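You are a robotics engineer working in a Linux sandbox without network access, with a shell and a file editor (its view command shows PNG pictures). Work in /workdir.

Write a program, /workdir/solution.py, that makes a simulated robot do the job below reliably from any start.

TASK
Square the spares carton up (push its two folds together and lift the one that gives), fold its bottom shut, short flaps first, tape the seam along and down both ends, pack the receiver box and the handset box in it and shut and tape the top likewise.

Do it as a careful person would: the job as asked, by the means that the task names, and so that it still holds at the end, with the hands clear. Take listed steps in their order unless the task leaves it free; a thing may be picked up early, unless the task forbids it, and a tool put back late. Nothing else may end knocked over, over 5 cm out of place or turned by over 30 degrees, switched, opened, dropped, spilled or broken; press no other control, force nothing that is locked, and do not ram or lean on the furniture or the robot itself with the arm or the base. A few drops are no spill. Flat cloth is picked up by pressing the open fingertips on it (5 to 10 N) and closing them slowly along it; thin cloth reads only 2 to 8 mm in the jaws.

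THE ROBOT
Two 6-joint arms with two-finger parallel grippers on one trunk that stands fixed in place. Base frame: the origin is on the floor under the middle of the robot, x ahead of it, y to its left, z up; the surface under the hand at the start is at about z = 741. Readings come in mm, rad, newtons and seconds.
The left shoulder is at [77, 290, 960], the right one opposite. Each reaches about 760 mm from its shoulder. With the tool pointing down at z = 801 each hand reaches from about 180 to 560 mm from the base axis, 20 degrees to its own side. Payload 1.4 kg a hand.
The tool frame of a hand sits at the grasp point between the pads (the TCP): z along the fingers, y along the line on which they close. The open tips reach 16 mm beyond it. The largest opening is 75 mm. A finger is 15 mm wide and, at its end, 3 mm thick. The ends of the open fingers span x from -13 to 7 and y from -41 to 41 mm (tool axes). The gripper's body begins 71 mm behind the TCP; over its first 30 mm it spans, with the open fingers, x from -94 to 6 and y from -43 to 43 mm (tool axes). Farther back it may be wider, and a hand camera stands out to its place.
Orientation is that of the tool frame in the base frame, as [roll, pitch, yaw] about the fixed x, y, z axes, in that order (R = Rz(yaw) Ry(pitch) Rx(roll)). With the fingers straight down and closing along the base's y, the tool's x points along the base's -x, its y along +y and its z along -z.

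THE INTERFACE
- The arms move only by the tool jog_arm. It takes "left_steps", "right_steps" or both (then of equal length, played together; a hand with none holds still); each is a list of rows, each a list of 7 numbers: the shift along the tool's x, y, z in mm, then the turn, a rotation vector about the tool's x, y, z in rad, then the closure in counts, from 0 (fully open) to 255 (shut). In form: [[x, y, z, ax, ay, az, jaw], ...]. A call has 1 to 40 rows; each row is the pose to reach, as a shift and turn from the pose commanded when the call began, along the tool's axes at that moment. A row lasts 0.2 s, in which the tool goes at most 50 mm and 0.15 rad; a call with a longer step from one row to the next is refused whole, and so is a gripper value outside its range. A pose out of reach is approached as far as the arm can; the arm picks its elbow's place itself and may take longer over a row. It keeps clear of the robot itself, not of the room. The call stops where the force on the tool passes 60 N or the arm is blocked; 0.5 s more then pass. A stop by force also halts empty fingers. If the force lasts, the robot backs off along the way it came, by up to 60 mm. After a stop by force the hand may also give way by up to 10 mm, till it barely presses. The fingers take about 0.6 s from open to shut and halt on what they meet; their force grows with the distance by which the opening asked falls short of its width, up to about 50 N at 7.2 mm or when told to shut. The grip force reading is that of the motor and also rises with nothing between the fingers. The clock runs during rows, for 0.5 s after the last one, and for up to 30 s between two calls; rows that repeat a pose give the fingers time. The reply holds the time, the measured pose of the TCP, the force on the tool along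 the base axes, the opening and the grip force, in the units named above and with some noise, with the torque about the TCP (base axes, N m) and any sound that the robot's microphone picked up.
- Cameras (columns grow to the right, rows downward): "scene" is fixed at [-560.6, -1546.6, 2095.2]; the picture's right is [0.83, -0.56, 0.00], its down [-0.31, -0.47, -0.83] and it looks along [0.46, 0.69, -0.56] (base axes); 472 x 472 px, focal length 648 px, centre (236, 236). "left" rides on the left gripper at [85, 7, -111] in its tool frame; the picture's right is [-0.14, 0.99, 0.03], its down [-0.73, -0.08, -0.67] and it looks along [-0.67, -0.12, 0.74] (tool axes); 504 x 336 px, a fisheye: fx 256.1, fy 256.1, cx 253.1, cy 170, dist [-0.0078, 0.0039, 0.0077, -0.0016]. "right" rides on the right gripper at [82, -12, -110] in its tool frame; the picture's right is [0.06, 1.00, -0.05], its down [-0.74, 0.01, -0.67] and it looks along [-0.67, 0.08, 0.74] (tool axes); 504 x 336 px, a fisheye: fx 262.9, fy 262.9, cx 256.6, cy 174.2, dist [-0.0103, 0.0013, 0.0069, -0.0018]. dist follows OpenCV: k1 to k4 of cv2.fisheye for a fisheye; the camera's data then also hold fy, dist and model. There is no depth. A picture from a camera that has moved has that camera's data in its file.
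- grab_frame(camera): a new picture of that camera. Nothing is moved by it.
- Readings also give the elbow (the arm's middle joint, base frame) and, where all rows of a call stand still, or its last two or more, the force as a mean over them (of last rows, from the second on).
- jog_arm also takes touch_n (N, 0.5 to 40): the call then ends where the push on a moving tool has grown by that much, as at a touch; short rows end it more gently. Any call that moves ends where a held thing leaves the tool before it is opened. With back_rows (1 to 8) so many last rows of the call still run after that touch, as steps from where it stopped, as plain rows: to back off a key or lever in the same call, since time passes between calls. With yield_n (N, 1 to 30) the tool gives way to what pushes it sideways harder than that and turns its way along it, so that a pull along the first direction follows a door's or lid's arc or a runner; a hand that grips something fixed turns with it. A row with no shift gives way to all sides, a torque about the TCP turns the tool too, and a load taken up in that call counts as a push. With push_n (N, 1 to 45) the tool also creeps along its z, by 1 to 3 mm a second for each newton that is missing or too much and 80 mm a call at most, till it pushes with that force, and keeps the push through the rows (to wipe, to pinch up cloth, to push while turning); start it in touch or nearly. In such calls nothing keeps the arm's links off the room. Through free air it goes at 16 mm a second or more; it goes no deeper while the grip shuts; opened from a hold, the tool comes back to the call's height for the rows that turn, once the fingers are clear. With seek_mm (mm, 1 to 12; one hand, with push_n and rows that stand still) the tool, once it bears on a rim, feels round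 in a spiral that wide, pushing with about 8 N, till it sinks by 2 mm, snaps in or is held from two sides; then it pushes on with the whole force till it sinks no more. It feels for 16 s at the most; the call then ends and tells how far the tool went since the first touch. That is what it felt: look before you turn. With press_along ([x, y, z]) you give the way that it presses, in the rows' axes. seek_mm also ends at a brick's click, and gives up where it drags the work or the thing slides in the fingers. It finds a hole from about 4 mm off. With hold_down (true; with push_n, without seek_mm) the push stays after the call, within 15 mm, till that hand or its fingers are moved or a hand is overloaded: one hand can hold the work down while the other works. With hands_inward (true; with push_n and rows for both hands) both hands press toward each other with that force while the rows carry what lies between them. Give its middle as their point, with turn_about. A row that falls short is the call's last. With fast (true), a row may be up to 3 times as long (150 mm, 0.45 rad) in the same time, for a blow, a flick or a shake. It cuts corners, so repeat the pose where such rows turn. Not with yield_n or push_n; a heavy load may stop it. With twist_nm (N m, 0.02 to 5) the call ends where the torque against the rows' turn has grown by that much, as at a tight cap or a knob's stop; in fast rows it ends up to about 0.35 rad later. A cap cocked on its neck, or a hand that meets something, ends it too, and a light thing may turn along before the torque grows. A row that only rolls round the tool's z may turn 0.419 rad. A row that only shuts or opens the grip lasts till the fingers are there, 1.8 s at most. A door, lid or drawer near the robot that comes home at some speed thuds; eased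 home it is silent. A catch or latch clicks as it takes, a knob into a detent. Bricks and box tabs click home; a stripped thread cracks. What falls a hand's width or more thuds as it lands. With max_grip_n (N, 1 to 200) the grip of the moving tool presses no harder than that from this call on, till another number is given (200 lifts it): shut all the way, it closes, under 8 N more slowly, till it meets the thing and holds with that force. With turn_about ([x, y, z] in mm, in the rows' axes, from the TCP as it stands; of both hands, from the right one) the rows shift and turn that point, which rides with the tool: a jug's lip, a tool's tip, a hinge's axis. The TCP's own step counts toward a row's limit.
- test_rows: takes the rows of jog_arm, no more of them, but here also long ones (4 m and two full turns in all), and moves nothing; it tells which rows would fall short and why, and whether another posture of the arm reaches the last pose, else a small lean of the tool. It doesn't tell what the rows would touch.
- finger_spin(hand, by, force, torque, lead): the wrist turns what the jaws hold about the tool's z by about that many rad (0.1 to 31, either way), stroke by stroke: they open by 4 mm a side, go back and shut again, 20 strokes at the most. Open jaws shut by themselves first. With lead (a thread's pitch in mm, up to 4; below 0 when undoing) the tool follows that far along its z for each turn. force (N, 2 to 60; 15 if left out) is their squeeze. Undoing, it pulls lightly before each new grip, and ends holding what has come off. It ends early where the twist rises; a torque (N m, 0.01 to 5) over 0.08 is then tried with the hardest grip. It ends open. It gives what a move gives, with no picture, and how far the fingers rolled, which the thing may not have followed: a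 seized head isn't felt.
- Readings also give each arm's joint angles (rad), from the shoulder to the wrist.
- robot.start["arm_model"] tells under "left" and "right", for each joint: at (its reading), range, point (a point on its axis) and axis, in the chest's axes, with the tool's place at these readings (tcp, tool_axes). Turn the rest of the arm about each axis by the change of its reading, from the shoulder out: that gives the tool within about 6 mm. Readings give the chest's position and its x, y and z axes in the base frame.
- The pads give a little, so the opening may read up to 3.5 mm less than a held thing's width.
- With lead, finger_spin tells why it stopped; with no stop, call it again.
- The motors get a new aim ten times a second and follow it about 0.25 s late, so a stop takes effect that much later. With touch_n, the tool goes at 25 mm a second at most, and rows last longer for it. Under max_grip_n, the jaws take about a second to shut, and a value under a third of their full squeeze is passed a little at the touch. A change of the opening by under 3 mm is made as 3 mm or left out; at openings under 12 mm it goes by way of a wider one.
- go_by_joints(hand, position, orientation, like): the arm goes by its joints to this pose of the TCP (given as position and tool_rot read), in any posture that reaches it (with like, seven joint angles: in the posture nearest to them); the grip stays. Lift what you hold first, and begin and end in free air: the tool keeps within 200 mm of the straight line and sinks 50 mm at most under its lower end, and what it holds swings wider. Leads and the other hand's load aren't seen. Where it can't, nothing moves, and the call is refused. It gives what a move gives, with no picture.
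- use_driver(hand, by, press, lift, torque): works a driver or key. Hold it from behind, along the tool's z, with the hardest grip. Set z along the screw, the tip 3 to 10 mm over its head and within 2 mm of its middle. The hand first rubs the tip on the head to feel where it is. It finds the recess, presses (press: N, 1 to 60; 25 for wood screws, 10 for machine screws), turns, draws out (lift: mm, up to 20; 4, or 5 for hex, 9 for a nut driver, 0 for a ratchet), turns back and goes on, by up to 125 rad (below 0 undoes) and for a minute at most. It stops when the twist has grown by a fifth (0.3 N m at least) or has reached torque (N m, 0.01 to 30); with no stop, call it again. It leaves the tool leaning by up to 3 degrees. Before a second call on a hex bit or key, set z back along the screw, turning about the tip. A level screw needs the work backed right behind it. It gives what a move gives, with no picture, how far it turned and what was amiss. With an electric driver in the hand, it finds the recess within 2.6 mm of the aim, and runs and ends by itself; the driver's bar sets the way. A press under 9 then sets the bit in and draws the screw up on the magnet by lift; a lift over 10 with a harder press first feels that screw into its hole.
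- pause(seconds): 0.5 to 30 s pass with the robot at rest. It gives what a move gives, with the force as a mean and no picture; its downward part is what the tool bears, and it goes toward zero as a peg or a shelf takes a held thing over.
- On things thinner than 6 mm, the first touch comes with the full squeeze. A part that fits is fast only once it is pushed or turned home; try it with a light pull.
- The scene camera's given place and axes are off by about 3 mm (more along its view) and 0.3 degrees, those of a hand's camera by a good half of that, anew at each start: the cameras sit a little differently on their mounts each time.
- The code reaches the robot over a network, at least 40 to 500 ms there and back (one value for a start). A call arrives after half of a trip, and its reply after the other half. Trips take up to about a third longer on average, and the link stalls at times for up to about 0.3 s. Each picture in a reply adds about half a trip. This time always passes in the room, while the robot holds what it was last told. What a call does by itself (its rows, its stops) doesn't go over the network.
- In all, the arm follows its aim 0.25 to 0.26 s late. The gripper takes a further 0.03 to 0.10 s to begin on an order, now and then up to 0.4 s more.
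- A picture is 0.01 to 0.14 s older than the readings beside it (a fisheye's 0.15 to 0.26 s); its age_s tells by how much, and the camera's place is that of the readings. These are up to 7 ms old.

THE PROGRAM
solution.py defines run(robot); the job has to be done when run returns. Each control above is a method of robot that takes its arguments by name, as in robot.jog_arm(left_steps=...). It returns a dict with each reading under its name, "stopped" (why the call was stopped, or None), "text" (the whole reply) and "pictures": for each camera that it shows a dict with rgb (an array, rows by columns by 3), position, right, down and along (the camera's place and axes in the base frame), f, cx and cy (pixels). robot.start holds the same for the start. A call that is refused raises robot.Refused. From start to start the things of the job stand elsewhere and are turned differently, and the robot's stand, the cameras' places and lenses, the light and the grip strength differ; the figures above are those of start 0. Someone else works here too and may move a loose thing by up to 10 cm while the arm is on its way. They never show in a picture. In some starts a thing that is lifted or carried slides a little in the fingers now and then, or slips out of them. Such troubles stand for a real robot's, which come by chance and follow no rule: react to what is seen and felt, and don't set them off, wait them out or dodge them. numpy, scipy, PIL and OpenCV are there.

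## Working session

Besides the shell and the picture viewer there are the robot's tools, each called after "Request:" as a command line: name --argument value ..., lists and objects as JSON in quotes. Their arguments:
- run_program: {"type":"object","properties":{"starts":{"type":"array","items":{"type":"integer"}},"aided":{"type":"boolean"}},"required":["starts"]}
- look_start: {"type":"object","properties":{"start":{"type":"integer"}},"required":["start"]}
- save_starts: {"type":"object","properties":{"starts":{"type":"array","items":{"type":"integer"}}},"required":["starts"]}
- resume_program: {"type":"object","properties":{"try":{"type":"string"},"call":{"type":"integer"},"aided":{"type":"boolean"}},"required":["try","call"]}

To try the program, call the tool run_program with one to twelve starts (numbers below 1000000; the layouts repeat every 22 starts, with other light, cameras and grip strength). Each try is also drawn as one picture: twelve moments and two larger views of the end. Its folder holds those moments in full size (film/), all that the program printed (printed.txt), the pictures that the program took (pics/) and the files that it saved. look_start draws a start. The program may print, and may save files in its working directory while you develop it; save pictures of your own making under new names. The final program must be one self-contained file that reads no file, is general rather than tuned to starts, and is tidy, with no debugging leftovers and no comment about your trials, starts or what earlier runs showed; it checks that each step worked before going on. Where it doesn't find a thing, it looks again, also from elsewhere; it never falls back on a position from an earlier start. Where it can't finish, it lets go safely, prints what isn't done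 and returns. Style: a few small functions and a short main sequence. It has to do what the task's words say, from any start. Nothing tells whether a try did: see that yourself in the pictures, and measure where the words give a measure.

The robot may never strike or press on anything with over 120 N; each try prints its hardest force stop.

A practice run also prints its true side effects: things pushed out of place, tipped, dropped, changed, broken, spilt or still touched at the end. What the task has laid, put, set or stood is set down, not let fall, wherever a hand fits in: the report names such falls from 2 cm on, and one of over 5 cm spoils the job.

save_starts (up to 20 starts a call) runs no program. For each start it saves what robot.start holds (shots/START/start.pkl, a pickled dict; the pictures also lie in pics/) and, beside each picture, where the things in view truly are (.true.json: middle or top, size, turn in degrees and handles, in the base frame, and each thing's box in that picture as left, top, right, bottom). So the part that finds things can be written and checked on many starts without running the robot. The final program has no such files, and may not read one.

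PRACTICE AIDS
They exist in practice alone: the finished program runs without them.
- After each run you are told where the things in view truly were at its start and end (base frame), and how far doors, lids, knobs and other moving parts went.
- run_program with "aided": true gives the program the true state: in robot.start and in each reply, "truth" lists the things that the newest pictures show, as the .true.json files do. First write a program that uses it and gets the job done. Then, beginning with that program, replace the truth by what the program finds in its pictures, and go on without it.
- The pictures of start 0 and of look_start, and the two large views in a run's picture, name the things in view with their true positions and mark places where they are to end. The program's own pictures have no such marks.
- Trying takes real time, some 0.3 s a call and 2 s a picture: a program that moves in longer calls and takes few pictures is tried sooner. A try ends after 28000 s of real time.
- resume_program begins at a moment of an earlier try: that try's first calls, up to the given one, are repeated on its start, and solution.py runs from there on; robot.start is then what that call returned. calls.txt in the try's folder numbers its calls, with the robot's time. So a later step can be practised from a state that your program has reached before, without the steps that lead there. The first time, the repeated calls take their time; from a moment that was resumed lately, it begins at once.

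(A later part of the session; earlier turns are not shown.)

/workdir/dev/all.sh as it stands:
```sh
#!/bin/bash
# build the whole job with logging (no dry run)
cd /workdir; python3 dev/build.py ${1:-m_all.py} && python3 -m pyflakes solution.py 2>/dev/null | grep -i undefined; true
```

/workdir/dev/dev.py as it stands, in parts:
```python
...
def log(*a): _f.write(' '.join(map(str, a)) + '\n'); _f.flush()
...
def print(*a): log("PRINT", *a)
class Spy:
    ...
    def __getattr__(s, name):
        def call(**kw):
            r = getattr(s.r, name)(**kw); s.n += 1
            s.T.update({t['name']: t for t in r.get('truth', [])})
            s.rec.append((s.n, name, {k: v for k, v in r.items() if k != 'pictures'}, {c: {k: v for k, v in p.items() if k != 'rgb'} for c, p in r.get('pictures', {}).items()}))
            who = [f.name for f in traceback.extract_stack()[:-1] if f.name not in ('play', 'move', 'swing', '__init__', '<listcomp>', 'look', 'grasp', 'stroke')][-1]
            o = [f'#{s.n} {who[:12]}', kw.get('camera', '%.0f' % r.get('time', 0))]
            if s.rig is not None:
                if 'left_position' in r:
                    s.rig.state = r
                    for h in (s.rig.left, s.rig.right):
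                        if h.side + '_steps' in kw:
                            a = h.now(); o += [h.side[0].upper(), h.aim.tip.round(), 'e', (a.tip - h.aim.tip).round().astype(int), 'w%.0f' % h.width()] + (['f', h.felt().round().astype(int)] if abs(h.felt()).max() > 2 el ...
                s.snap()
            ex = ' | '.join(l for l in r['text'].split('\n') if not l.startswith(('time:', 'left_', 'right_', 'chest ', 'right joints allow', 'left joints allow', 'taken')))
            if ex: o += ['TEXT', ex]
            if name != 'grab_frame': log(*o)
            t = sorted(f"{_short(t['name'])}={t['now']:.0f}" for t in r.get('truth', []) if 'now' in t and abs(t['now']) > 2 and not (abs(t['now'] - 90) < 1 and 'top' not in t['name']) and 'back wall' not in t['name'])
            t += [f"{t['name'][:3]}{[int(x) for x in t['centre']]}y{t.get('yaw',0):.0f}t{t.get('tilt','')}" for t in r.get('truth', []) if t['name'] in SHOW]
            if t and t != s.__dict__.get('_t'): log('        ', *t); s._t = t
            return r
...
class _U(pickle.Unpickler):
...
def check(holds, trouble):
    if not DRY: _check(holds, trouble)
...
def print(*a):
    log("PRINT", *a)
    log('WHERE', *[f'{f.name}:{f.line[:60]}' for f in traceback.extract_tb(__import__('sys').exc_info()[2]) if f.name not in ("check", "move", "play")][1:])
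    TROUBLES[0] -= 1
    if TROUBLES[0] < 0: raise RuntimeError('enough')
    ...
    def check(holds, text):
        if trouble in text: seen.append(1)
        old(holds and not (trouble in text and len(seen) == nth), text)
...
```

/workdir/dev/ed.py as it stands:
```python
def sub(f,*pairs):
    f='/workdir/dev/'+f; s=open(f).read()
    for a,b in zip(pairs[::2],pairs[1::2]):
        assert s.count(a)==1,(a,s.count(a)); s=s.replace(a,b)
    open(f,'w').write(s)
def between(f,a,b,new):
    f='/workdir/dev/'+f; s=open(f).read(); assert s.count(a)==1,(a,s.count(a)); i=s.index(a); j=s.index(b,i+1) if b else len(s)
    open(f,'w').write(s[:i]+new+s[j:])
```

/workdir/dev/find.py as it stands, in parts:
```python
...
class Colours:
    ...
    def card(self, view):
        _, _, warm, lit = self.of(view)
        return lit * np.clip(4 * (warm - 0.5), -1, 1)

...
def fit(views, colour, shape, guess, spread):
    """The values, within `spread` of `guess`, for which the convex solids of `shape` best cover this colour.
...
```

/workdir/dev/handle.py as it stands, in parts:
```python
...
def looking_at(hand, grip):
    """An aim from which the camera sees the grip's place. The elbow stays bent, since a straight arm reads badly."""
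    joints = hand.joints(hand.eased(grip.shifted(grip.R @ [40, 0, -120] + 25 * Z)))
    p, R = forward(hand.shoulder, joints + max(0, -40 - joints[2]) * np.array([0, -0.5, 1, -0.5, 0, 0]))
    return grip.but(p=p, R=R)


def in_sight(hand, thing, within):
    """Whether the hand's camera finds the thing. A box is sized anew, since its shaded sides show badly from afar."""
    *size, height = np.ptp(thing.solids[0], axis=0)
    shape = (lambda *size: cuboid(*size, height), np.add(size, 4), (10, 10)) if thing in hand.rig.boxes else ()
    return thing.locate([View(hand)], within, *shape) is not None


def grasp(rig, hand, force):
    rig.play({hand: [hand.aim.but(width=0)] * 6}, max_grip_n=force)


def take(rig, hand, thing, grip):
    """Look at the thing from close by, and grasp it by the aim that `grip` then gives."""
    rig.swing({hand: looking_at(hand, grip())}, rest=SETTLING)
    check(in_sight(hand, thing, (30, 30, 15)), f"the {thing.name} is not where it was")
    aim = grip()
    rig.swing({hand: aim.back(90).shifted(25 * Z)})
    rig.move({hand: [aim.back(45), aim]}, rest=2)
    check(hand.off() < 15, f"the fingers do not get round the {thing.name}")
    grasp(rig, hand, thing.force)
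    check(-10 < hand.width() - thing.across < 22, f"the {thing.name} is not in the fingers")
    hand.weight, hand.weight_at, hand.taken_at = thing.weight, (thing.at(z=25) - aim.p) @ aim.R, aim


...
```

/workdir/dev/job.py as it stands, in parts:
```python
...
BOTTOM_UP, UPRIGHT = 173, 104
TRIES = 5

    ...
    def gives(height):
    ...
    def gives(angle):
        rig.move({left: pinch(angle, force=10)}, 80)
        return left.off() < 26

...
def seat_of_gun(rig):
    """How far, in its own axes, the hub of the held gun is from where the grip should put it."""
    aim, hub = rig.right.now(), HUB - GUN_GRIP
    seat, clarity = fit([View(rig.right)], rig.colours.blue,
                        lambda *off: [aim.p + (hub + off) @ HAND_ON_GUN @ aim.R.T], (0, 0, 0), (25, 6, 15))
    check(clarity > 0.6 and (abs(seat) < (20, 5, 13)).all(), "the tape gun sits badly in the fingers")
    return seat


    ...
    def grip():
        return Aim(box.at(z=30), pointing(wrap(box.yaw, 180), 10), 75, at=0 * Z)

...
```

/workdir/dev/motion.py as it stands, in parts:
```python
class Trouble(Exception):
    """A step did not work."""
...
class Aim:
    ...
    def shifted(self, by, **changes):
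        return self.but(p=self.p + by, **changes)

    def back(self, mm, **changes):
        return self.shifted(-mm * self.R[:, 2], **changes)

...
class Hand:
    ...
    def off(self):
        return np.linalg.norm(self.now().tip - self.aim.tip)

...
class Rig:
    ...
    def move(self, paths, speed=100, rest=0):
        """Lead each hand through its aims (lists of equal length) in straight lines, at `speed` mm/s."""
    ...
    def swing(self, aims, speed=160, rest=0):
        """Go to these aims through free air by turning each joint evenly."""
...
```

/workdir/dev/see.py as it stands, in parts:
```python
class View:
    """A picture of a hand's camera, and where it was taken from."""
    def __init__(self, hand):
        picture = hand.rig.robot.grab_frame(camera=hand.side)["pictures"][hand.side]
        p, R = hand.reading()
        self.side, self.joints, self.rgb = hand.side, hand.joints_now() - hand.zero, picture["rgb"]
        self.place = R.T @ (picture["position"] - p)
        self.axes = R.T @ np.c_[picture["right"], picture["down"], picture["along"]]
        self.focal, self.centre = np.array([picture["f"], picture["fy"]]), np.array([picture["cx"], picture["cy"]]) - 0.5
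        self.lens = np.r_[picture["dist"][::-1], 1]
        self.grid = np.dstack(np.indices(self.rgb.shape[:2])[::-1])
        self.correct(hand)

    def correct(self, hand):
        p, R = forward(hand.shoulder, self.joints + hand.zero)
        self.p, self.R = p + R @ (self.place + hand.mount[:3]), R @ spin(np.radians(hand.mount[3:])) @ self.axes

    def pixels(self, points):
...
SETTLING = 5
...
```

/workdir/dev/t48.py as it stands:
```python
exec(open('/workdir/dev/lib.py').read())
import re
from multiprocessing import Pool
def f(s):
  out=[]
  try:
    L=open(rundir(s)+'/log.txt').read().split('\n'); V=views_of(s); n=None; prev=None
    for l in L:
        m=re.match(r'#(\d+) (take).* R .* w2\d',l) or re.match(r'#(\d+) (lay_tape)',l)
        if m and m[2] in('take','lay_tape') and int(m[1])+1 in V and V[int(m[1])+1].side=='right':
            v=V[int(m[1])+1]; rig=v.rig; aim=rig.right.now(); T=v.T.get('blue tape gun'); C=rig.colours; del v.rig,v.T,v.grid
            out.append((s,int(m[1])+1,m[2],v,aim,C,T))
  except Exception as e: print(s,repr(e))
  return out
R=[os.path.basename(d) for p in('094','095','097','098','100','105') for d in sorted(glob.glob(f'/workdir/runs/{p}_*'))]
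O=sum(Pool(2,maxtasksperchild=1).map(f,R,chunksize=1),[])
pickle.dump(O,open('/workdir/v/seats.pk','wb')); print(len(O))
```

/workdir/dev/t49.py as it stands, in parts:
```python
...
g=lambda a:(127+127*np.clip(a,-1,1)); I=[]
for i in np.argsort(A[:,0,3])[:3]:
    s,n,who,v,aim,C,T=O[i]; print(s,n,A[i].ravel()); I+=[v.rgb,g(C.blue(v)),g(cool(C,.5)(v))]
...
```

```bash
cd /workdir && sed -i 's/for i in np.argsort(A\[:,0,3\])\[:3\]:/for i in (-4,-3,-1):/; s/^for i,d,t in sorted.*$//' dev/t49.py && python3 dev/t49.py 2>&1 | tail -3
```

```text
103_122 198 [-4.1  6.  -5.7 77.9 -4.6 -0.8  7.4 92.7 -5.  -1.1  8.1 93.3 -4.7 -0.9  7.8 93.1 -5.2 -1.4  8.8 92.8]
103_122 267 [-1.1  5.3 -6.9 78.3 -1.8 -0.5  4.7 92.3 -2.  -0.8  5.7 92.7 -1.8 -0.5  5.  92.3 -2.3 -1.1  6.6 92.1]
103_122 405 [-1.7  1.2  2.  84.  -2.4 -0.7  4.9 92.4 -2.8 -0.9  5.7 92.9 -2.4 -0.6  5.2 92.7 -3.1 -1.2  6.3 92.3]
```

View /workdir/v/a.png

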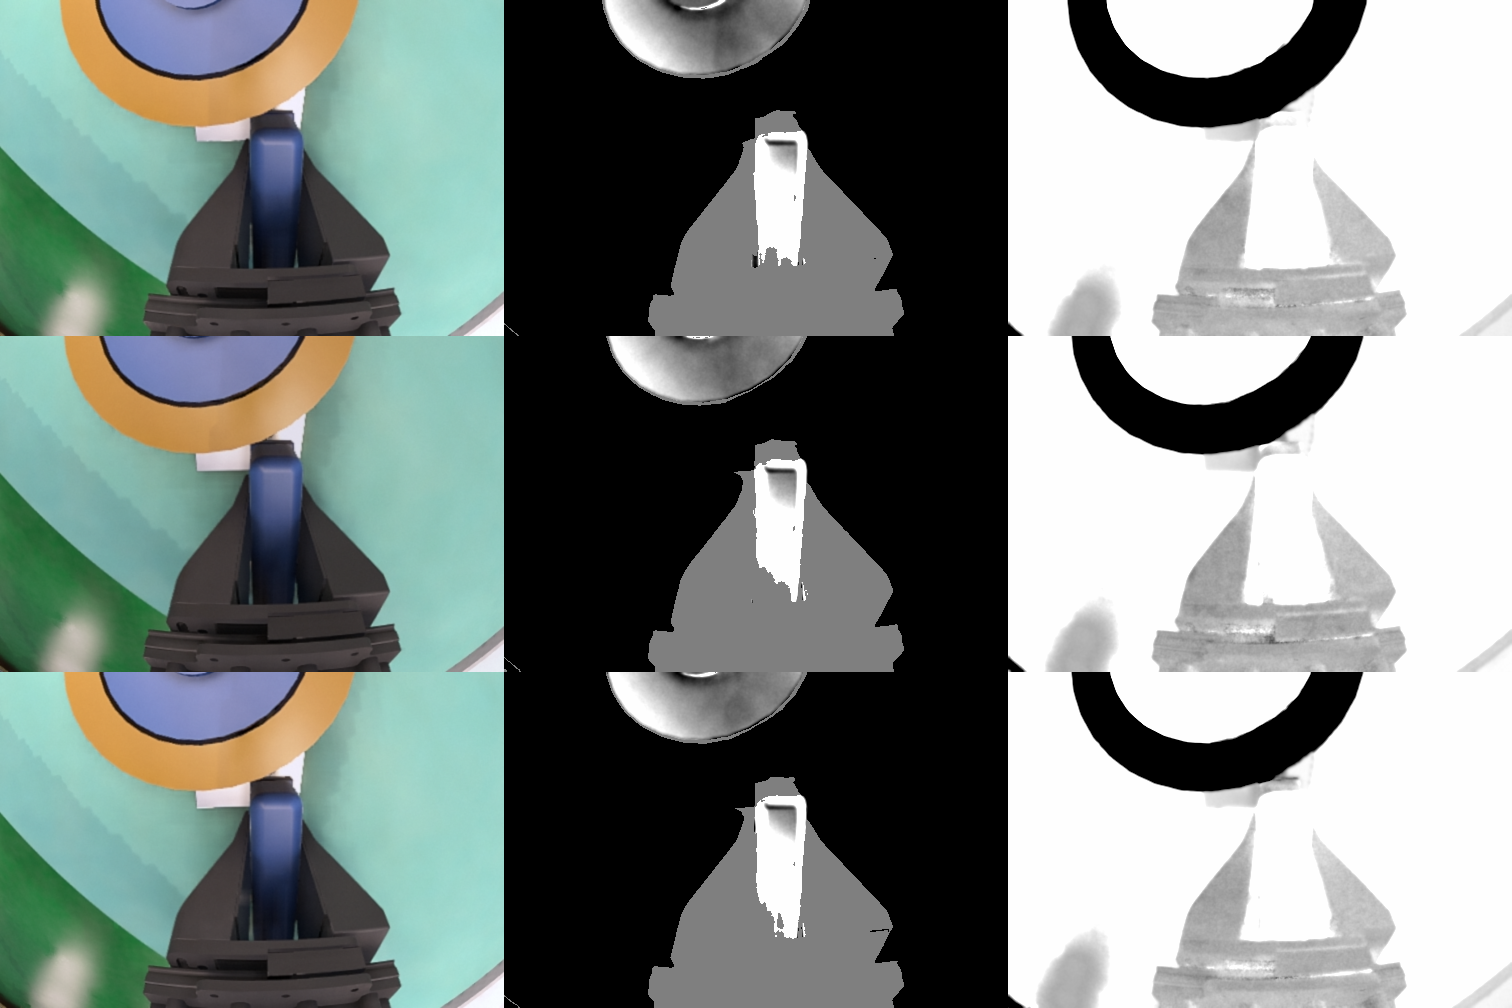

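```bash
cd /workdir/dev && python3 - <<'E'
from ed import *
sub('job.py','''    """How far, in its own axes, the hub of the held gun is from where the grip should put it."""''','''    """How far, in its own axes, the hub inside the held gun's brown roll is from where the grip should put it."""''',
'fit([View(rig.right)], rig.colours.blue,','fit([View(rig.right)], lambda view: -rig.colours.card(view),',
'TRIES = 5','TRIES = 8')
sub('see.py','''        self.grid = np.dstack(np.indices(self.rgb.shape[:2])[::-1])
        self.correct(hand)
''','''        self.correct(hand)

    @property
    def grid(self):
        return np.dstack(np.indices(self.rgb.shape[:2])[::-1])
''')
sub('handle.py','''    aim = grip()
    rig.swing({hand: aim.back(90).shifted(25 * Z)})
    rig.move({hand: [aim.back(45), aim]}, rest=2)
    check(hand.off() < 15, f"the fingers do not get round the {thing.name}")
''','''    aim = straddle(rig, hand, grip())
    check(aim, f"the fingers do not get round the {thing.name}")
''','''def grasp(rig, hand, force):''','''def straddle(rig, hand, grip):
    """Lower the open fingers to the grip; if one lands on the thing, try a little aside. Gives the aim reached."""
    rig.swing({hand: grip.back(90).shifted(25 * Z)})
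    inward = grip.R[:, 1] * np.sign(grip.R[:, 1] @ (hand.shoulder[0] - grip.p))
    for aside in (0, 7, -7):
        aim = grip.shifted(aside * inward)
        rig.move({hand: [aim.back(50), aim]}, rest=2)
        if hand.off() < 15:
            return aim
        rig.move({hand: aim.back(60)})
    return None


def grasp(rig, hand, force):''')
E
sed -i 's/del v.rig,v.T,v.grid/del v.rig,v.T/' t48.py; cd ..; python3 - <<'E'
import glob,re
# how much boxes shift when gripped, and the hand's off at the grip
import numpy as np
O=[]
for f in sorted(glob.glob('/workdir/runs/09[4-8]_*/log.txt')+glob.glob('/workdir/runs/10[05]_*/log.txt')):
    L=open(f).read().split('\n')
    for i,l in enumerate(L):
        if 'PRINT' in l and ('get round' in l or 'not in the fingers' in l or 'not go in' in l):
            p=[x for x in L[:i] if x.startswith('#')][-1]
            print(f.split('/')[-2],l[15:],'|',re.sub(' +',' ',p)[:90])
E
```

```text
094_start25 the handset box does not go in. | #449 lay_in 1235 L [487. -24. 982.] e [-1 0 -1] w49
094_start25 the handset box does not go in. | #525 lay_in 1383 L [493. -23. 982.] e [ 1 0 -4] w50
094_start25 the handset box does not go in. | #601 lay_in 1530 L [497. -23. 982.] e [-1 0 1] w50
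094_start25 the handset box does not go in. | #676 lay_in 1676 L [506. -22. 982.] e [-1 1 -4] w49
094_start25 the handset box does not go in. | #752 lay_in 1823 L [507. -21. 982.] e [ 0 -1 12] w50 f [ 2 -2 -2]
094_start47 the handset box does not go in. | #336 lay_in 870 L [486. -27. 982.] e [ 1 -1 3] w50
094_start47 the handset box does not go in. | #412 lay_in 1011 L [494. -26. 982.] e [2 0 6] w50
094_start47 the handset box does not go in. | #488 lay_in 1152 L [512. -27. 982.] e [ 3 -1 11] w50
094_start47 the fingers do not get round the handset box. | #555 take 1266 L [515. 336. 772.] e [ 1 1 18] w74 f [ 2 0 -7]
094_start47 the handset box does not go in. | #626 lay_in 1401 L [528. -26. 982.] e [ 3 0 12] w50
094_start71 the fingers do not get round the tape gun. | #352 take 781 R [ 593. -656. 760.] e [-22 11 -11] w74
094_start71 the fingers do not get round the tape gun. | #410 take 900 R [ 591. -656. 760.] e [-21 9 -11] w75
094_start71 the fingers do not get round the tape gun. | #468 take 1019 R [ 592. -656. 760.] e [-23 11 -11] w75
094_start71 the fingers do not get round the tape gun. | #526 take 1137 R [ 591. -656. 760.] e [-21 9 -11] w75
094_start81 the fingers do not get round the handset box. | #67 take 149 L [457. 124. 763.] e [ 0 -2 18] w75 f [ 1 0 -6]
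095_start80 the fingers do not get round the receiver box. | #67 take 148 L [469. 96. 762.] e [ 2 0 20] w75 f [ 1 0 -7]
095_start83 the fingers do not get round the receiver box. | #67 take 143 L [656. 91. 775.] e [ 7 -3 18] w75 f [ 1 0 -3]
097_start88 the receiver box is not in the fingers. | #292 take 781 L [424. 432. 770.] e [-1 0 -2] w0
097_start93 the handset box is not in the fingers. | #185 take 337 L [639. 57. 769.] e [ 2 3 15] w0 f [ 3 -2 -4]
097_start95 the handset box is not in the fingers. | #68 take 147 L [575. 162. 769.] e [3 0 1] w0
098_start99 the fingers do not get round the receiver box. | #55 take 134 L [462. 189. 764.] e [ 1 2 27] w75 f [ 1 -1 -10]
100_start113 the handset box is not in the fingers. | #328 take 821 L [499. 229. 772.] e [ 2 -1 0] w0
105_start113 the fingers do not get round the receiver box. | #55 take 112 L [485. 2. 766.] e [-3 3 36] w75 f [ 3 -1 -11]
105_start113 the fingers do not get round the receiver box. | #113 take 212 L [485. 2. 766.] e [-4 4 37] w74 f [ 4 -2 -11]
105_start113 the fingers do not get round the receiver box. | #171 take 313 L [486. 2. 766.] e [-2 4 37] w75 f [ 4 -2 -11]
105_start124 the fingers do not get round the receiver box. | #55 take 130 L [470. 96. 756.] e [ 3 1 26] w75 f [ 1 0 -9]
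```

```bash
cd /workdir/dev && python3 - <<'E'
from ed import *
s=open('handle.py').read()
a=s.index('def straddle('); b=s.index('def grasp(')
s=s[:a]+'''def straddle(rig, hand, thing, grip):
    """Look at the thing from close by, and lower the open fingers round it to the aim that `grip` then gives.

    If a finger lands on the thing, look again and aim a little aside.
    """
    for aside in (0, 7, -7):
        rig.swing({hand: looking_at(hand, grip())}, rest=SETTLING)
        check(in_sight(hand, thing, (30, 30, 15)), f"the {thing.name} is not where it was")
        aim = grip()
        aim = aim.shifted(aside * aim.R[:, 1] * np.sign(aim.R[:, 1] @ (hand.shoulder[0] - aim.p)))
        rig.swing({hand: aim.back(90).shifted(25 * Z)})
        rig.move({hand: [aim.back(45), aim]}, rest=2)
        if hand.off() < 15:
            return aim
        rig.move({hand: [aim.back(45), aim.back(90).shifted(25 * Z)]})
    raise Trouble(f"the fingers do not get round the {thing.name}")


'''+s[b:]
a=s.index('def take('); b=s.index('    grasp(rig, hand, thing.force)')
s=s[:a]+'''def take(rig, hand, thing, grip):
    aim = straddle(rig, hand, thing, grip)
'''+s[b:]
open('handle.py','w').write(s)
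sub('dev.py',"'look', 'grasp', 'stroke')","'look', 'grasp', 'stroke', 'straddle')")
E
sed -n 40,90p handle.py; cd ..; dev/all.sh
```

```text
def in_sight(hand, thing, within):
    """Whether the hand's camera finds the thing. A box is sized anew, since its shaded sides show badly from afar."""
    *size, height = np.ptp(thing.solids[0], axis=0)
    shape = (lambda *size: cuboid(*size, height), np.add(size, 4), (10, 10)) if thing in hand.rig.boxes else ()
    return thing.locate([View(hand)], within, *shape) is not None


def straddle(rig, hand, thing, grip):
    """Look at the thing from close by, and lower the open fingers round it to the aim that `grip` then gives.

    If a finger lands on the thing, look again and aim a little aside.
    """
    for aside in (0, 7, -7):
        rig.swing({hand: looking_at(hand, grip())}, rest=SETTLING)
        check(in_sight(hand, thing, (30, 30, 15)), f"the {thing.name} is not where it was")
        aim = grip()
        aim = aim.shifted(aside * aim.R[:, 1] * np.sign(aim.R[:, 1] @ (hand.shoulder[0] - aim.p)))
        rig.swing({hand: aim.back(90).shifted(25 * Z)})
        rig.move({hand: [aim.back(45), aim]}, rest=2)
        if hand.off() < 15:
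            return aim
        rig.move({hand: [aim.back(45), aim.back(90).shifted(25 * Z)]})
    raise Trouble(f"the fingers do not get round the {thing.name}")


def grasp(rig, hand, force):
    rig.play({hand: [hand.aim.but(width=0)] * 6}, max_grip_n=force)


def take(rig, hand, thing, grip):
    aim = straddle(rig, hand, thing, grip)
    grasp(rig, hand, thing.force)
    check(-10 < hand.width() - thing.across < 22, f"the {thing.name} is not in the fingers")
    hand.weight, hand.weight_at, hand.taken_at = thing.weight, (thing.at(z=25) - aim.p) @ aim.R, aim


def release(rig, hand, aim):
    hand.weight = 0
    rig.move({hand: aim}, rest=3)
    rig.move({hand: [aim.back(45), looking_at(hand, aim)]}, rest=SETTLING)


def put(rig, hand, aim):
    """Set what the hand holds down by this aim."""
    rig.swing({hand: aim.shifted(70 * Z, width=0)})
    rig.move({hand: [aim.shifted(30 * Z, width=0), aim.shifted(-2 * Z, width=0)]})
    release(rig, hand, aim)


def carry(rig, hand, thing, spot, drag=False):
```

Request:
run_program --starts '[113,124,130,131,132,133,134,135,136,137]' --aided true

```text
start 113: the program ran to its end; ended at 1766 s after 821 calls; force stops 0; side effects: none; picture: runs/106_start113/film.png
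truly, at the start (base frame, mm): spares carton middle [496.0, -247.0, 746.0], turned -101.0 degrees; receiver box middle [484.0, -4.0, 762.0], turned -72.0 degrees; spares carton inside top [452.0, -238.0, 818.0], turned -101.0 degrees; handset box middle [613.0, 5.0, 759.0], turned 144.0 degrees; spares carton back bottom flap middle [385.0, -368.0, 755.0], turned to 0.0 degrees (shut 90.0, open 0.0); spares carton front bottom flap middle [411.0, -231.0, 746.0], turned to 0.0 degrees (shut 90.0, open 0.0); spares carton right bottom flap middle [384.0, -398.0, 748.0], turned to -0.0 degrees (shut 90.0, open 0.0); spares carton left bottom flap middle [421.0, -202.0, 752.0], turned to 0.0 degrees (shut 90.0, open 0.0); spares carton back wall middle [470.0, -384.0, 755.0], turned to 178.0 degrees (shut 90.0, open 0.0); spares carton left wall middle [502.0, -217.0, 752.0], turned to 2.0 degrees (shut 90.0, open 0.0); spares carton back top flap middle [555.0, -400.0, 755.0], turned to 0.0 degrees (shut 90.0, open 0.0); spares carton left top flap middle [583.0, -233.0, 752.0], turned to 0.0 degrees (shut 90.0, open 0.0); spares carton front top flap middle [581.0, -263.0, 746.0], turned to 0.0 degrees (shut 90.0, open 0.0)
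truly, at the end (base frame, mm): spares carton middle [495.0, -16.0, 797.0], turned -38.0 degrees; receiver box middle [445.0, -116.0, 770.0], turned -35.0 degrees; spares carton back top flap middle [427.0, -110.0, 870.0], turned to 51.0 degrees (shut 90.0, open 0.0); spares carton back wall middle [410.0, -132.0, 797.0], turned to 92.0 degrees (shut 90.0, open 0.0); spares carton right top flap middle [504.0, -116.0, 844.0], turned to 88.4 degrees (shut 90.0, open 0.0); spares carton left top flap middle [401.0, -32.0, 843.0], turned to 90.4 degrees (shut 90.0, open 0.0); spares carton right wall middle [532.0, -138.0, 797.0], turned to 88.0 degrees (shut 90.0, open 0.0); spares carton front top flap middle [478.0, -38.0, 870.0], turned to 51.1 degrees (shut 90.0, open 0.0); spares carton left wall middle [373.0, -11.0, 797.0], turned to 88.0 degrees (shut 90.0, open 0.0)
truly, parts that move: spares carton back bottom flap turns from 90 (shut) to 0 (open) degrees: 0 at the start, 0 to 90.5 on the way, 90 at the end; spares carton front bottom flap turns from 90 (shut) to 0 (open) degrees: 0 at the start, -1.6 to 90.4 on the way, 90 at the end; spares carton right bottom flap turns from 90 (shut) to 0 (open) degrees: -0 at the start, -0 to 157.3 on the way, 89.7 at the end; spares carton left bottom flap turns from 90 (shut) to 0 (open) degrees: 0 at the start, 0 to 154.3 on the way, 89.7 at the end; spares carton back wall turns from 90 (shut) to 0 (open) degrees: 178 at the start, 45 to 178 on the way, 92 at the end; spares carton left wall turns from 90 (shut) to 0 (open) degrees: 2 at the start, 2 to 135 on the way, 88 at the end; spares carton back top flap turns from 90 (shut) to 0 (open) degrees: 0 at the start, -10.7 to 90.4 on the way, 51 at the end; spares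 carton left top flap turns from 90 (shut) to 0 (open) degrees: 0 at the start, -26.2 to 149.8 on the way, 90.4 at the end

start 124: the program ran to its end; ended at 1295 s after 442 calls; force stops 0; side effects: none; picture: runs/106_start124/film.png
truly, at the start (base frame, mm): spares carton middle [425.0, -78.0, 734.0], turned -108.0 degrees; receiver box middle [475.0, 101.0, 751.0], turned -59.0 degrees; spares carton inside top [383.0, -64.0, 806.0], turned -108.0 degrees; handset box middle [638.0, 96.0, 748.0], turned -160.0 degrees; spares carton back bottom flap middle [300.0, -185.0, 743.0], turned to 0.0 degrees (shut 90.0, open 0.0); spares carton front bottom flap middle [343.0, -51.0, 734.0], turned to 0.0 degrees (shut 90.0, open 0.0); spares carton left bottom flap middle [356.0, -24.0, 740.0], turned to 0.0 degrees (shut 90.0, open 0.0); spares carton right bottom flap middle [295.0, -215.0, 736.0], turned to -0.0 degrees (shut 90.0, open 0.0); spares carton back wall middle [383.0, -211.0, 743.0], turned to 178.0 degrees (shut 90.0, open 0.0); spares carton left wall middle [434.0, -49.0, 740.0], turned to 2.0 degrees (shut 90.0, open 0.0); spares carton right wall middle [373.0, -240.0, 736.0], turned to 2.0 degrees (shut 90.0, open 0.0); spares carton back top flap middle [465.0, -237.0, 743.0], turned to 0.0 degrees (shut 90.0, open 0.0); spares carton front top flap middle [507.0, -104.0, 734.0], turned to 0.0 degrees (shut 90.0, open 0.0); spares carton left top flap middle [513.0, -74.0, 740.0], turned to 0.0 degrees (shut 90.0, open 0.0)
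truly, at the end (base frame, mm): spares carton middle [508.0, -36.0, 785.0], turned -40.0 degrees; blue tape gun middle [483.0, -535.0, 761.0], turned 45.0 degrees
truly, parts that move: spares carton back bottom flap turns from 90 (shut) to 0 (open) degrees: 0 at the start, 0 to 90.5 on the way, 90 at the end; spares carton front bottom flap turns from 90 (shut) to 0 (open) degrees: 0 at the start, 0 to 90.6 on the way, 90 at the end; spares carton left bottom flap turns from 90 (shut) to 0 (open) degrees: 0 at the start, 0 to 153.9 on the way, 89.7 at the end; spares carton right bottom flap turns from 90 (shut) to 0 (open) degrees: -0 at the start, -0 to 153.2 on the way, 89.7 at the end; spares carton back wall turns from 90 (shut) to 0 (open) degrees: 178 at the start, 45 to 178 on the way, 89 at the end; spares carton left wall turns from 90 (shut) to 0 (open) degrees: 2 at the start, 2 to 135 on the way, 91 at the end; spares carton right wall turns from 90 (shut) to 0 (open) degrees: 2 at the start, 2 to 135 on the way, 91 at the end; spares carton back top flap turns from 90 (shut) to 0 (open) degrees: 0 at the start, -11.4 to 90.4 on the way, 90.3 at the end

start 130: the program ran to its end; ended at 1267 s after 447 calls; force stops 0; side effects: none; picture: runs/106_start130/film.png
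truly, at the start (base frame, mm): spares carton middle [493.0, -108.0, 747.0], turned -78.0 degrees; receiver box middle [354.0, 100.0, 763.0], turned -170.0 degrees; spares carton inside top [449.0, -117.0, 819.0], turned -78.0 degrees; handset box middle [568.0, 137.0, 760.0], turned -28.0 degrees; spares carton left bottom flap middle [406.0, -95.0, 754.0], turned to 0.0 degrees (shut 90.0, open 0.0); spares carton front bottom flap middle [408.0, -126.0, 747.0], turned to 0.0 degrees (shut 90.0, open 0.0); spares carton back bottom flap middle [437.0, -263.0, 756.0], turned to 0.0 degrees (shut 90.0, open 0.0); spares carton left wall middle [486.0, -79.0, 754.0], turned to 2.0 degrees (shut 90.0, open 0.0); spares carton back wall middle [521.0, -245.0, 756.0], turned to 178.0 degrees (shut 90.0, open 0.0); spares carton left top flap middle [567.0, -62.0, 754.0], turned to 0.0 degrees (shut 90.0, open 0.0); spares carton front top flap middle [577.0, -90.0, 747.0], turned to 0.0 degrees (shut 90.0, open 0.0); spares carton back top flap middle [606.0, -227.0, 756.0], turned to 0.0 degrees (shut 90.0, open 0.0)
truly, at the end (base frame, mm): spares carton middle [508.0, -33.0, 798.0], turned -38.0 degrees; blue tape gun middle [645.0, -400.0, 775.0], turned 20.0 degrees; spares carton right wall middle [544.0, -153.0, 798.0], turned to 89.2 degrees (shut 90.0, open 0.0); spares carton right top flap middle [516.0, -131.0, 844.0], turned to 92.0 degrees (shut 90.0, open 0.0); spares carton back wall middle [421.0, -147.0, 798.0], turned to 90.8 degrees (shut 90.0, open 0.0); spares carton back top flap middle [443.0, -119.0, 848.0], turned to 90.5 degrees (shut 90.0, open 0.0); spares carton front top flap middle [486.0, -61.0, 848.0], turned to 90.5 degrees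 (shut 90.0, open 0.0); spares carton left top flap middle [412.0, -49.0, 843.0], turned to 92.6 degrees (shut 90.0, open 0.0)
truly, parts that move: spares carton left bottom flap turns from 90 (shut) to 0 (open) degrees: 0 at the start, 0 to 153.6 on the way, 89.7 at the end; spares carton front bottom flap turns from 90 (shut) to 0 (open) degrees: 0 at the start, -0.6 to 90.6 on the way, 90 at the end; spares carton back bottom flap turns from 90 (shut) to 0 (open) degrees: 0 at the start, 0 to 90.5 on the way, 90 at the end; spares carton left wall turns from 90 (shut) to 0 (open) degrees: 2 at the start, 2 to 135 on the way, 89.2 at the end; spares carton back wall turns from 90 (shut) to 0 (open) degrees: 178 at the start, 45 to 178 on the way, 90.8 at the end; spares carton left top flap turns from 90 (shut) to 0 (open) degrees: 0 at the start, -75.2 to 153.1 on the way, 92.6 at the end; spares carton front top flap turns from 90 (shut) to 0 (open) degrees: 0 at the start, -9.7 to 90.5 on the way, 90.5 at the end; spares carton back top flap turns from 90 (shut) to 0 (open) degrees: 0 at the start, -12.5 to 90.6 on the way, 90.5 at the end

start 131: the program ran to its end; ended at 1408 s after 517 calls; force stops 0; side effects: none; picture: runs/106_start131/film.png
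truly, at the start (base frame, mm): spares carton middle [469.0, -154.0, 746.0], turned -85.0 degrees; receiver box middle [401.0, 78.0, 762.0], turned -115.0 degrees; spares carton inside top [424.0, -158.0, 817.0], turned -85.0 degrees; handset box middle [555.0, 38.0, 759.0], turned 174.0 degrees; spares carton front bottom flap middle [383.0, -162.0, 746.0], turned to 0.0 degrees (shut 90.0, open 0.0); spares carton left bottom flap middle [384.0, -132.0, 752.0], turned to 0.0 degrees (shut 90.0, open 0.0); spares carton back bottom flap middle [395.0, -301.0, 754.0], turned to 0.0 degrees (shut 90.0, open 0.0); spares carton left wall middle [466.0, -124.0, 752.0], turned to 2.0 degrees (shut 90.0, open 0.0); spares carton back wall middle [481.0, -294.0, 754.0], turned to 178.0 degrees (shut 90.0, open 0.0); spares carton left top flap middle [548.0, -117.0, 752.0], turned to 0.0 degrees (shut 90.0, open 0.0); spares carton front top flap middle [555.0, -147.0, 746.0], turned to 0.0 degrees (shut 90.0, open 0.0); spares carton back top flap middle [567.0, -286.0, 754.0], turned to 0.0 degrees (shut 90.0, open 0.0); blue tape gun middle [459.0, -598.0, 773.0], turned 51.0 degrees
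truly, at the end (base frame, mm): spares carton middle [518.0, -47.0, 796.0], turned -36.0 degrees; blue tape gun middle [457.0, -607.0, 773.0], turned 51.0 degrees
truly, parts that move: spares carton front bottom flap turns from 90 (shut) to 0 (open) degrees: 0 at the start, -1.1 to 90.8 on the way, 90.1 at the end; spares carton left bottom flap turns from 90 (shut) to 0 (open) degrees: 0 at the start, 0 to 156.8 on the way, 89.7 at the end; spares carton back bottom flap turns from 90 (shut) to 0 (open) degrees: 0 at the start, 0 to 90.7 on the way, 90 at the end; spares carton left wall turns from 90 (shut) to 0 (open) degrees: 2 at the start, 2 to 135 on the way, 90.2 at the end; spares carton back wall turns from 90 (shut) to 0 (open) degrees: 178 at the start, 45 to 178 on the way, 89.8 at the end; spares carton left top flap turns from 90 (shut) to 0 (open) degrees: 0 at the start, -79.2 to 155.5 on the way, 94.2 at the end; spares carton front top flap turns from 90 (shut) to 0 (open) degrees: 0 at the start, -9.1 to 90.6 on the way, 90.6 at the end; spares carton back top flap turns from 90 (shut) to 0 (open) degrees: 0 at the start, -13.8 to 90.6 on the way, 90.6 at the end

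start 132: the program ran to its end; ended at 1299 s after 438 calls; force stops 0; side effects: none; picture: runs/106_start132/film.png
truly, at the start (base frame, mm): spares carton middle [463.0, -87.0, 743.0], turned -50.0 degrees; receiver box middle [378.0, 126.0, 759.0], turned 130.0 degrees; spares carton inside top [429.0, -115.0, 814.0], turned -50.0 degrees; handset box middle [335.0, 259.0, 756.0], turned -109.0 degrees; blue tape gun middle [470.0, -512.0, 770.0], turned 56.0 degrees; spares carton left top flap middle [507.0, -11.0, 749.0], turned to 0.0 degrees (shut 90.0, open 0.0); spares carton left wall middle [444.0, -64.0, 749.0], turned to 2.0 degrees (shut 90.0, open 0.0); spares carton front top flap middle [530.0, -31.0, 743.0], turned to 0.0 degrees (shut 90.0, open 0.0); spares carton left bottom flap middle [381.0, -116.0, 749.0], turned to 0.0 degrees (shut 90.0, open 0.0); spares carton right bottom flap middle [509.0, -270.0, 745.0], turned to -0.0 degrees (shut 90.0, open 0.0); spares carton back bottom flap middle [487.0, -249.0, 751.0], turned to 0.0 degrees (shut 90.0, open 0.0); spares carton front bottom flap middle [397.0, -142.0, 743.0], turned to 0.0 degrees (shut 90.0, open 0.0); spares carton back wall middle [553.0, -194.0, 751.0], turned to 178.0 degrees (shut 90.0, open 0.0)
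truly, at the end (base frame, mm): spares carton middle [506.0, -31.0, 793.0], turned -38.0 degrees; blue tape gun middle [470.0, -511.0, 770.0], turned 57.0 degrees
truly, parts that move: spares carton left top flap turns from 90 (shut) to 0 (open) degrees: 0 at the start, -67.6 to 152 on the way, 91.9 at the end; spares carton left wall turns from 90 (shut) to 0 (open) degrees: 2 at the start, 2 to 135 on the way, 87.8 at the end; spares carton front top flap turns from 90 (shut) to 0 (open) degrees: 0 at the start, -8.7 to 90.4 on the way, 90.4 at the end; spares carton left bottom flap turns from 90 (shut) to 0 (open) degrees: 0 at the start, 0 to 151.8 on the way, 89.7 at the end; spares carton right bottom flap turns from 90 (shut) to 0 (open) degrees: -0 at the start, -0.1 to 151.8 on the way, 89.7 at the end; spares carton back bottom flap turns from 90 (shut) to 0 (open) degrees: 0 at the start, 0 to 90.2 on the way, 90 at the end; spares carton front bottom flap turns from 90 (shut) to 0 (open) degrees: 0 at the start, -0.8 to 90.4 on the way, 90 at the end; spares carton back wall turns from 90 (shut) to 0 (open) degrees: 178 at the start, 45 to 178 on the way, 92.2 at the end

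start 133: the program ran to its end; ended at 1216 s after 442 calls; force stops 0; side effects: none; picture: runs/106_start133/film.png
truly, at the start (base frame, mm): spares carton middle [530.0, -70.0, 750.0], turned -137.0 degrees; receiver box middle [657.0, 108.0, 766.0], turned 4.0 degrees; spares carton inside top [499.0, -37.0, 822.0], turned -137.0 degrees; handset box middle [475.0, 170.0, 763.0], turned 89.0 degrees; spares carton right top flap middle [462.0, -246.0, 753.0], turned to -0.0 degrees (shut 90.0, open 0.0); spares carton right wall middle [405.0, -186.0, 753.0], turned to 2.0 degrees (shut 90.0, open 0.0); spares carton back top flap middle [486.0, -228.0, 759.0], turned to 0.0 degrees (shut 90.0, open 0.0); spares carton back wall middle [427.0, -165.0, 759.0], turned to 178.0 degrees (shut 90.0, open 0.0); spares carton right bottom flap middle [349.0, -125.0, 753.0], turned to -0.0 degrees (shut 90.0, open 0.0); blue tape gun middle [627.0, -448.0, 777.0], turned -26.0 degrees; spares carton back bottom flap middle [369.0, -102.0, 759.0], turned to 0.0 degrees (shut 90.0, open 0.0)
truly, at the end (base frame, mm): spares carton middle [507.0, -37.0, 801.0], turned -38.0 degrees; blue tape gun middle [625.0, -443.0, 777.0], turned -27.0 degrees; spares carton right wall middle [544.0, -156.0, 801.0], turned to 89.2 degrees (shut 90.0, open 0.0); spares carton right top flap middle [516.0, -135.0, 847.0], turned to 90.7 degrees (shut 90.0, open 0.0); spares carton back wall middle [421.0, -151.0, 801.0], turned to 90.8 degrees (shut 90.0, open 0.0); spares carton back top flap middle [442.0, -123.0, 851.0], turned to 90.4 degrees (shut 90.0, open 0.0); spares carton front top flap middle [485.0, -65.0, 851.0], turned to 90.4 degrees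 (shut 90.0, open 0.0); spares carton left top flap middle [412.0, -53.0, 847.0], turned to 91.0 degrees (shut 90.0, open 0.0); spares carton left wall middle [383.0, -32.0, 801.0], turned to 89.2 degrees (shut 90.0, open 0.0)
truly, parts that move: spares carton right top flap turns from 90 (shut) to 0 (open) degrees: -0 at the start, -72.6 to 143.5 on the way, 90.7 at the end; spares carton right wall turns from 90 (shut) to 0 (open) degrees: 2 at the start, 2 to 103.6 on the way, 89.2 at the end; spares carton back top flap turns from 90 (shut) to 0 (open) degrees: 0 at the start, -12.8 to 90.4 on the way, 90.4 at the end; spares carton back wall turns from 90 (shut) to 0 (open) degrees: 178 at the start, 45 to 178 on the way, 90.8 at the end; spares carton right bottom flap turns from 90 (shut) to 0 (open) degrees: -0 at the start, -0 to 155.7 on the way, 89.7 at the end; spares carton back bottom flap turns from 90 (shut) to 0 (open) degrees: 0 at the start, 0 to 90.6 on the way, 90 at the end; spares carton front top flap turns from 90 (shut) to 0 (open) degrees: 0 at the start, -9.4 to 90.4 on the way, 90.4 at the end; spares carton left bottom flap turns from 90 (shut) to 0 (open) degrees: 0 at the start, 0 to 150.9 on the way, 89.7 at the end

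start 134: the program ran to its end; ended at 1198 s after 448 calls; force stops 0; side effects: none; picture: runs/106_start134/film.png
truly, at the start (base frame, mm): receiver box middle [329.0, 79.0, 753.0], turned 125.0 degrees; spares carton inside top [493.0, -65.0, 808.0], turned 179.0 degrees; handset box middle [567.0, 162.0, 750.0], turned -49.0 degrees; spares carton back top flap middle [352.0, -194.0, 745.0], turned to 0.0 degrees (shut 90.0, open 0.0); spares carton back wall middle [353.0, -108.0, 745.0], turned to 178.0 degrees (shut 90.0, open 0.0); spares carton front top flap middle [492.0, -196.0, 737.0], turned to 0.0 degrees (shut 90.0, open 0.0); spares carton back bottom flap middle [354.0, -22.0, 745.0], turned to 0.0 degrees (shut 90.0, open 0.0); spares carton right bottom flap middle [324.0, -25.0, 739.0], turned to -0.0 degrees (shut 90.0, open 0.0); spares carton left top flap middle [522.0, -192.0, 743.0], turned to 0.0 degrees (shut 90.0, open 0.0); spares carton left wall middle [523.0, -110.0, 743.0], turned to 2.0 degrees (shut 90.0, open 0.0); spares carton front bottom flap middle [494.0, -23.0, 737.0], turned to 0.0 degrees (shut 90.0, open 0.0); spares carton left bottom flap middle [524.0, -27.0, 743.0], turned to 0.0 degrees (shut 90.0, open 0.0); blue tape gun middle [491.0, -517.0, 764.0], turned 31.0 degrees
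truly, at the end (base frame, mm): spares carton middle [505.0, -31.0, 787.0], turned -38.0 degrees; blue tape gun middle [492.0, -516.0, 764.0], turned 32.0 degrees
truly, parts that move: spares carton back top flap turns from 90 (shut) to 0 (open) degrees: 0 at the start, -11.3 to 90.4 on the way, 90.3 at the end; spares carton back wall turns from 90 (shut) to 0 (open) degrees: 178 at the start, 45 to 178 on the way, 91.9 at the end; spares carton front top flap turns from 90 (shut) to 0 (open) degrees: 0 at the start, -9.7 to 90.4 on the way, 90.4 at the end; spares carton back bottom flap turns from 90 (shut) to 0 (open) degrees: 0 at the start, 0 to 90.4 on the way, 90 at the end; spares carton right bottom flap turns from 90 (shut) to 0 (open) degrees: -0 at the start, -0.1 to 152.9 on the way, 89.7 at the end; spares carton left top flap turns from 90 (shut) to 0 (open) degrees: 0 at the start, -68.9 to 151.2 on the way, 91.3 at the end; spares carton left wall turns from 90 (shut) to 0 (open) degrees: 2 at the start, 2 to 135 on the way, 88.1 at the end; spares carton front bottom flap turns from 90 (shut) to 0 (open) degrees: 0 at the start, -0.6 to 90.4 on the way, 90 at the end

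start 135: the program ran to its end; ended at 1293 s after 460 calls; force stops 0; side effects: none; picture: runs/106_start135/film.png
truly, at the start (base frame, mm): spares carton middle [496.0, -247.0, 746.0], turned -101.0 degrees; receiver box middle [484.0, -4.0, 762.0], turned -72.0 degrees; spares carton inside top [452.0, -239.0, 818.0], turned -101.0 degrees; handset box middle [613.0, 4.0, 759.0], turned 144.0 degrees; spares carton front bottom flap middle [411.0, -231.0, 746.0], turned to 0.0 degrees (shut 90.0, open 0.0); spares carton left bottom flap middle [421.0, -202.0, 752.0], turned to 0.0 degrees (shut 90.0, open 0.0); spares carton back bottom flap middle [385.0, -368.0, 755.0], turned to 0.0 degrees (shut 90.0, open 0.0); spares carton right bottom flap middle [383.0, -399.0, 748.0], turned to -0.0 degrees (shut 90.0, open 0.0); spares carton left wall middle [502.0, -217.0, 752.0], turned to 2.0 degrees (shut 90.0, open 0.0); spares carton back wall middle [470.0, -384.0, 755.0], turned to 178.0 degrees (shut 90.0, open 0.0); spares carton left top flap middle [583.0, -233.0, 752.0], turned to 0.0 degrees (shut 90.0, open 0.0); spares carton front top flap middle [581.0, -263.0, 746.0], turned to 0.0 degrees (shut 90.0, open 0.0); spares carton back top flap middle [555.0, -401.0, 755.0], turned to 0.0 degrees (shut 90.0, open 0.0)
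truly, at the end (base frame, mm): spares carton middle [512.0, -38.0, 797.0], turned -35.0 degrees; blue tape gun middle [594.0, -670.0, 773.0], turned -15.0 degrees
truly, parts that move: spares carton front bottom flap turns from 90 (shut) to 0 (open) degrees: 0 at the start, -0.7 to 90.4 on the way, 90 at the end; spares carton left bottom flap turns from 90 (shut) to 0 (open) degrees: 0 at the start, 0 to 154.5 on the way, 89.7 at the end; spares carton back bottom flap turns from 90 (shut) to 0 (open) degrees: 0 at the start, 0 to 90.4 on the way, 90 at the end; spares carton right bottom flap turns from 90 (shut) to 0 (open) degrees: -0 at the start, -0 to 148.8 on the way, 89.7 at the end; spares carton left wall turns from 90 (shut) to 0 (open) degrees: 2 at the start, 2 to 135 on the way, 88 at the end; spares carton back wall turns from 90 (shut) to 0 (open) degrees: 178 at the start, 45 to 178 on the way, 92 at the end; spares carton left top flap turns from 90 (shut) to 0 (open) degrees: 0 at the start, -77.4 to 157.1 on the way, 95.2 at the end; spares carton front top flap turns from 90 (shut) to 0 (open) degrees: 0 at the start, -10 to 90.5 on the way, 90.5 at the end

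start 136: the program ran to its end; ended at 1343 s after 503 calls; force stops 0; side effects: none; picture: runs/106_start136/film.png
truly, at the start (base frame, mm): spares carton middle [360.0, -103.0, 738.0], turned -82.0 degrees; receiver box middle [351.0, 235.0, 753.0], turned -173.0 degrees; spares carton inside top [316.0, -109.0, 809.0], turned -82.0 degrees; handset box middle [502.0, 103.0, 750.0], turned 174.0 degrees; spares carton left bottom flap middle [274.0, -85.0, 744.0], turned to 0.0 degrees (shut 90.0, open 0.0); spares carton left wall middle [356.0, -73.0, 744.0], turned to 2.0 degrees (shut 90.0, open 0.0); spares carton front bottom flap middle [275.0, -115.0, 738.0], turned to 0.0 degrees (shut 90.0, open 0.0); spares carton back bottom flap middle [295.0, -254.0, 747.0], turned to 0.0 degrees (shut 90.0, open 0.0); spares carton left top flap middle [437.0, -61.0, 744.0], turned to 0.0 degrees (shut 90.0, open 0.0); spares carton back wall middle [381.0, -241.0, 747.0], turned to 178.0 degrees (shut 90.0, open 0.0); spares carton front top flap middle [445.0, -90.0, 738.0], turned to 0.0 degrees (shut 90.0, open 0.0); spares carton right bottom flap middle [304.0, -283.0, 740.0], turned to -0.0 degrees (shut 90.0, open 0.0); spares carton right wall middle [385.0, -271.0, 740.0], turned to 2.0 degrees (shut 90.0, open 0.0); spares carton back top flap middle [466.0, -228.0, 747.0], turned to 0.0 degrees (shut 90.0, open 0.0)
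truly, at the end (base frame, mm): spares carton middle [514.0, -39.0, 788.0], turned -36.0 degrees; blue tape gun middle [544.0, -497.0, 765.0], turned 18.0 degrees; spares carton back wall middle [425.0, -152.0, 788.0], turned to 88.2 degrees (shut 90.0, open 0.0); spares carton right wall middle [551.0, -156.0, 788.0], turned to 91.8 degrees (shut 90.0, open 0.0); spares carton right top flap middle [523.0, -134.0, 835.0], turned to 90.0 degrees (shut 90.0, open 0.0); spares carton back top flap middle [446.0, -123.0, 839.0], turned to 90.3 degrees (shut 90.0, open 0.0)
truly, parts that move: spares carton left bottom flap turns from 90 (shut) to 0 (open) degrees: 0 at the start, 0 to 148.4 on the way, 89.7 at the end; spares carton left wall turns from 90 (shut) to 0 (open) degrees: 2 at the start, 2 to 135 on the way, 91.8 at the end; spares carton front bottom flap turns from 90 (shut) to 0 (open) degrees: 0 at the start, -0.7 to 90.4 on the way, 90 at the end; spares carton back bottom flap turns from 90 (shut) to 0 (open) degrees: 0 at the start, 0 to 90.4 on the way, 90 at the end; spares carton left top flap turns from 90 (shut) to 0 (open) degrees: 0 at the start, -71.8 to 149.5 on the way, 90.2 at the end; spares carton back wall turns from 90 (shut) to 0 (open) degrees: 178 at the start, 45 to 178 on the way, 88.2 at the end; spares carton front top flap turns from 90 (shut) to 0 (open) degrees: 0 at the start, -10.2 to 90.3 on the way, 90.3 at the end; spares carton right bottom flap turns from 90 (shut) to 0 (open) degrees: -0 at the start, -0 to 152.8 on the way, 89.7 at the end

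start 137: the program ran to its end; ended at 1383 s after 526 calls; force stops 0; side effects: none; picture: runs/106_start137/film.png
truly, at the start (base frame, mm): spares carton middle [544.0, -252.0, 740.0], turned -98.0 degrees; receiver box middle [484.0, -12.0, 757.0], turned 19.0 degrees; spares carton inside top [500.0, -245.0, 811.0], turned -98.0 degrees; handset box middle [663.0, 89.0, 754.0], turned -134.0 degrees; spares carton front bottom flap middle [459.0, -240.0, 740.0], turned to 0.0 degrees (shut 90.0, open 0.0); spares carton back bottom flap middle [439.0, -378.0, 749.0], turned to 0.0 degrees (shut 90.0, open 0.0); spares carton left bottom flap middle [467.0, -210.0, 746.0], turned to 0.0 degrees (shut 90.0, open 0.0); spares carton right bottom flap middle [439.0, -408.0, 742.0], turned to -0.0 degrees (shut 90.0, open 0.0); spares carton left wall middle [548.0, -222.0, 746.0], turned to 2.0 degrees (shut 90.0, open 0.0); spares carton back wall middle [524.0, -390.0, 749.0], turned to 178.0 degrees (shut 90.0, open 0.0); spares carton right wall middle [520.0, -420.0, 742.0], turned to 2.0 degrees (shut 90.0, open 0.0); spares carton left top flap middle [630.0, -234.0, 746.0], turned to 0.0 degrees (shut 90.0, open 0.0); spares carton front top flap middle [630.0, -264.0, 740.0], turned to 0.0 degrees (shut 90.0, open 0.0); spares carton back top flap middle [610.0, -402.0, 749.0], turned to 0.0 degrees (shut 90.0, open 0.0); spares carton right top flap middle [602.0, -432.0, 742.0], turned to -0.0 degrees (shut 90.0, open 0.0)
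truly, at the end (base frame, mm): spares carton middle [509.0, -38.0, 790.0], turned -37.0 degrees; blue tape gun middle [636.0, -653.0, 767.0], turned -19.0 degrees
truly, parts that move: spares carton front bottom flap turns from 90 (shut) to 0 (open) degrees: 0 at the start, -0.7 to 90.5 on the way, 90.2 at the end; spares carton back bottom flap turns from 90 (shut) to 0 (open) degrees: 0 at the start, 0 to 90.4 on the way, 90.2 at the end; spares carton left bottom flap turns from 90 (shut) to 0 (open) degrees: 0 at the start, 0 to 154.8 on the way, 89.7 at the end; spares carton right bottom flap turns from 90 (shut) to 0 (open) degrees: -0 at the start, -0 to 154.8 on the way, 89.7 at the end; spares carton left wall turns from 90 (shut) to 0 (open) degrees: 2 at the start, 2 to 135 on the way, 88.7 at the end; spares carton back wall turns from 90 (shut) to 0 (open) degrees: 178 at the start, 45 to 178 on the way, 91.3 at the end; spares carton right wall turns from 90 (shut) to 0 (open) degrees: 2 at the start, 2 to 135 on the way, 88.7 at the end; spares carton left top flap turns from 90 (shut) to 0 (open) degrees: 0 at the start, -72.7 to 154.1 on the way, 93.2 at the end
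```

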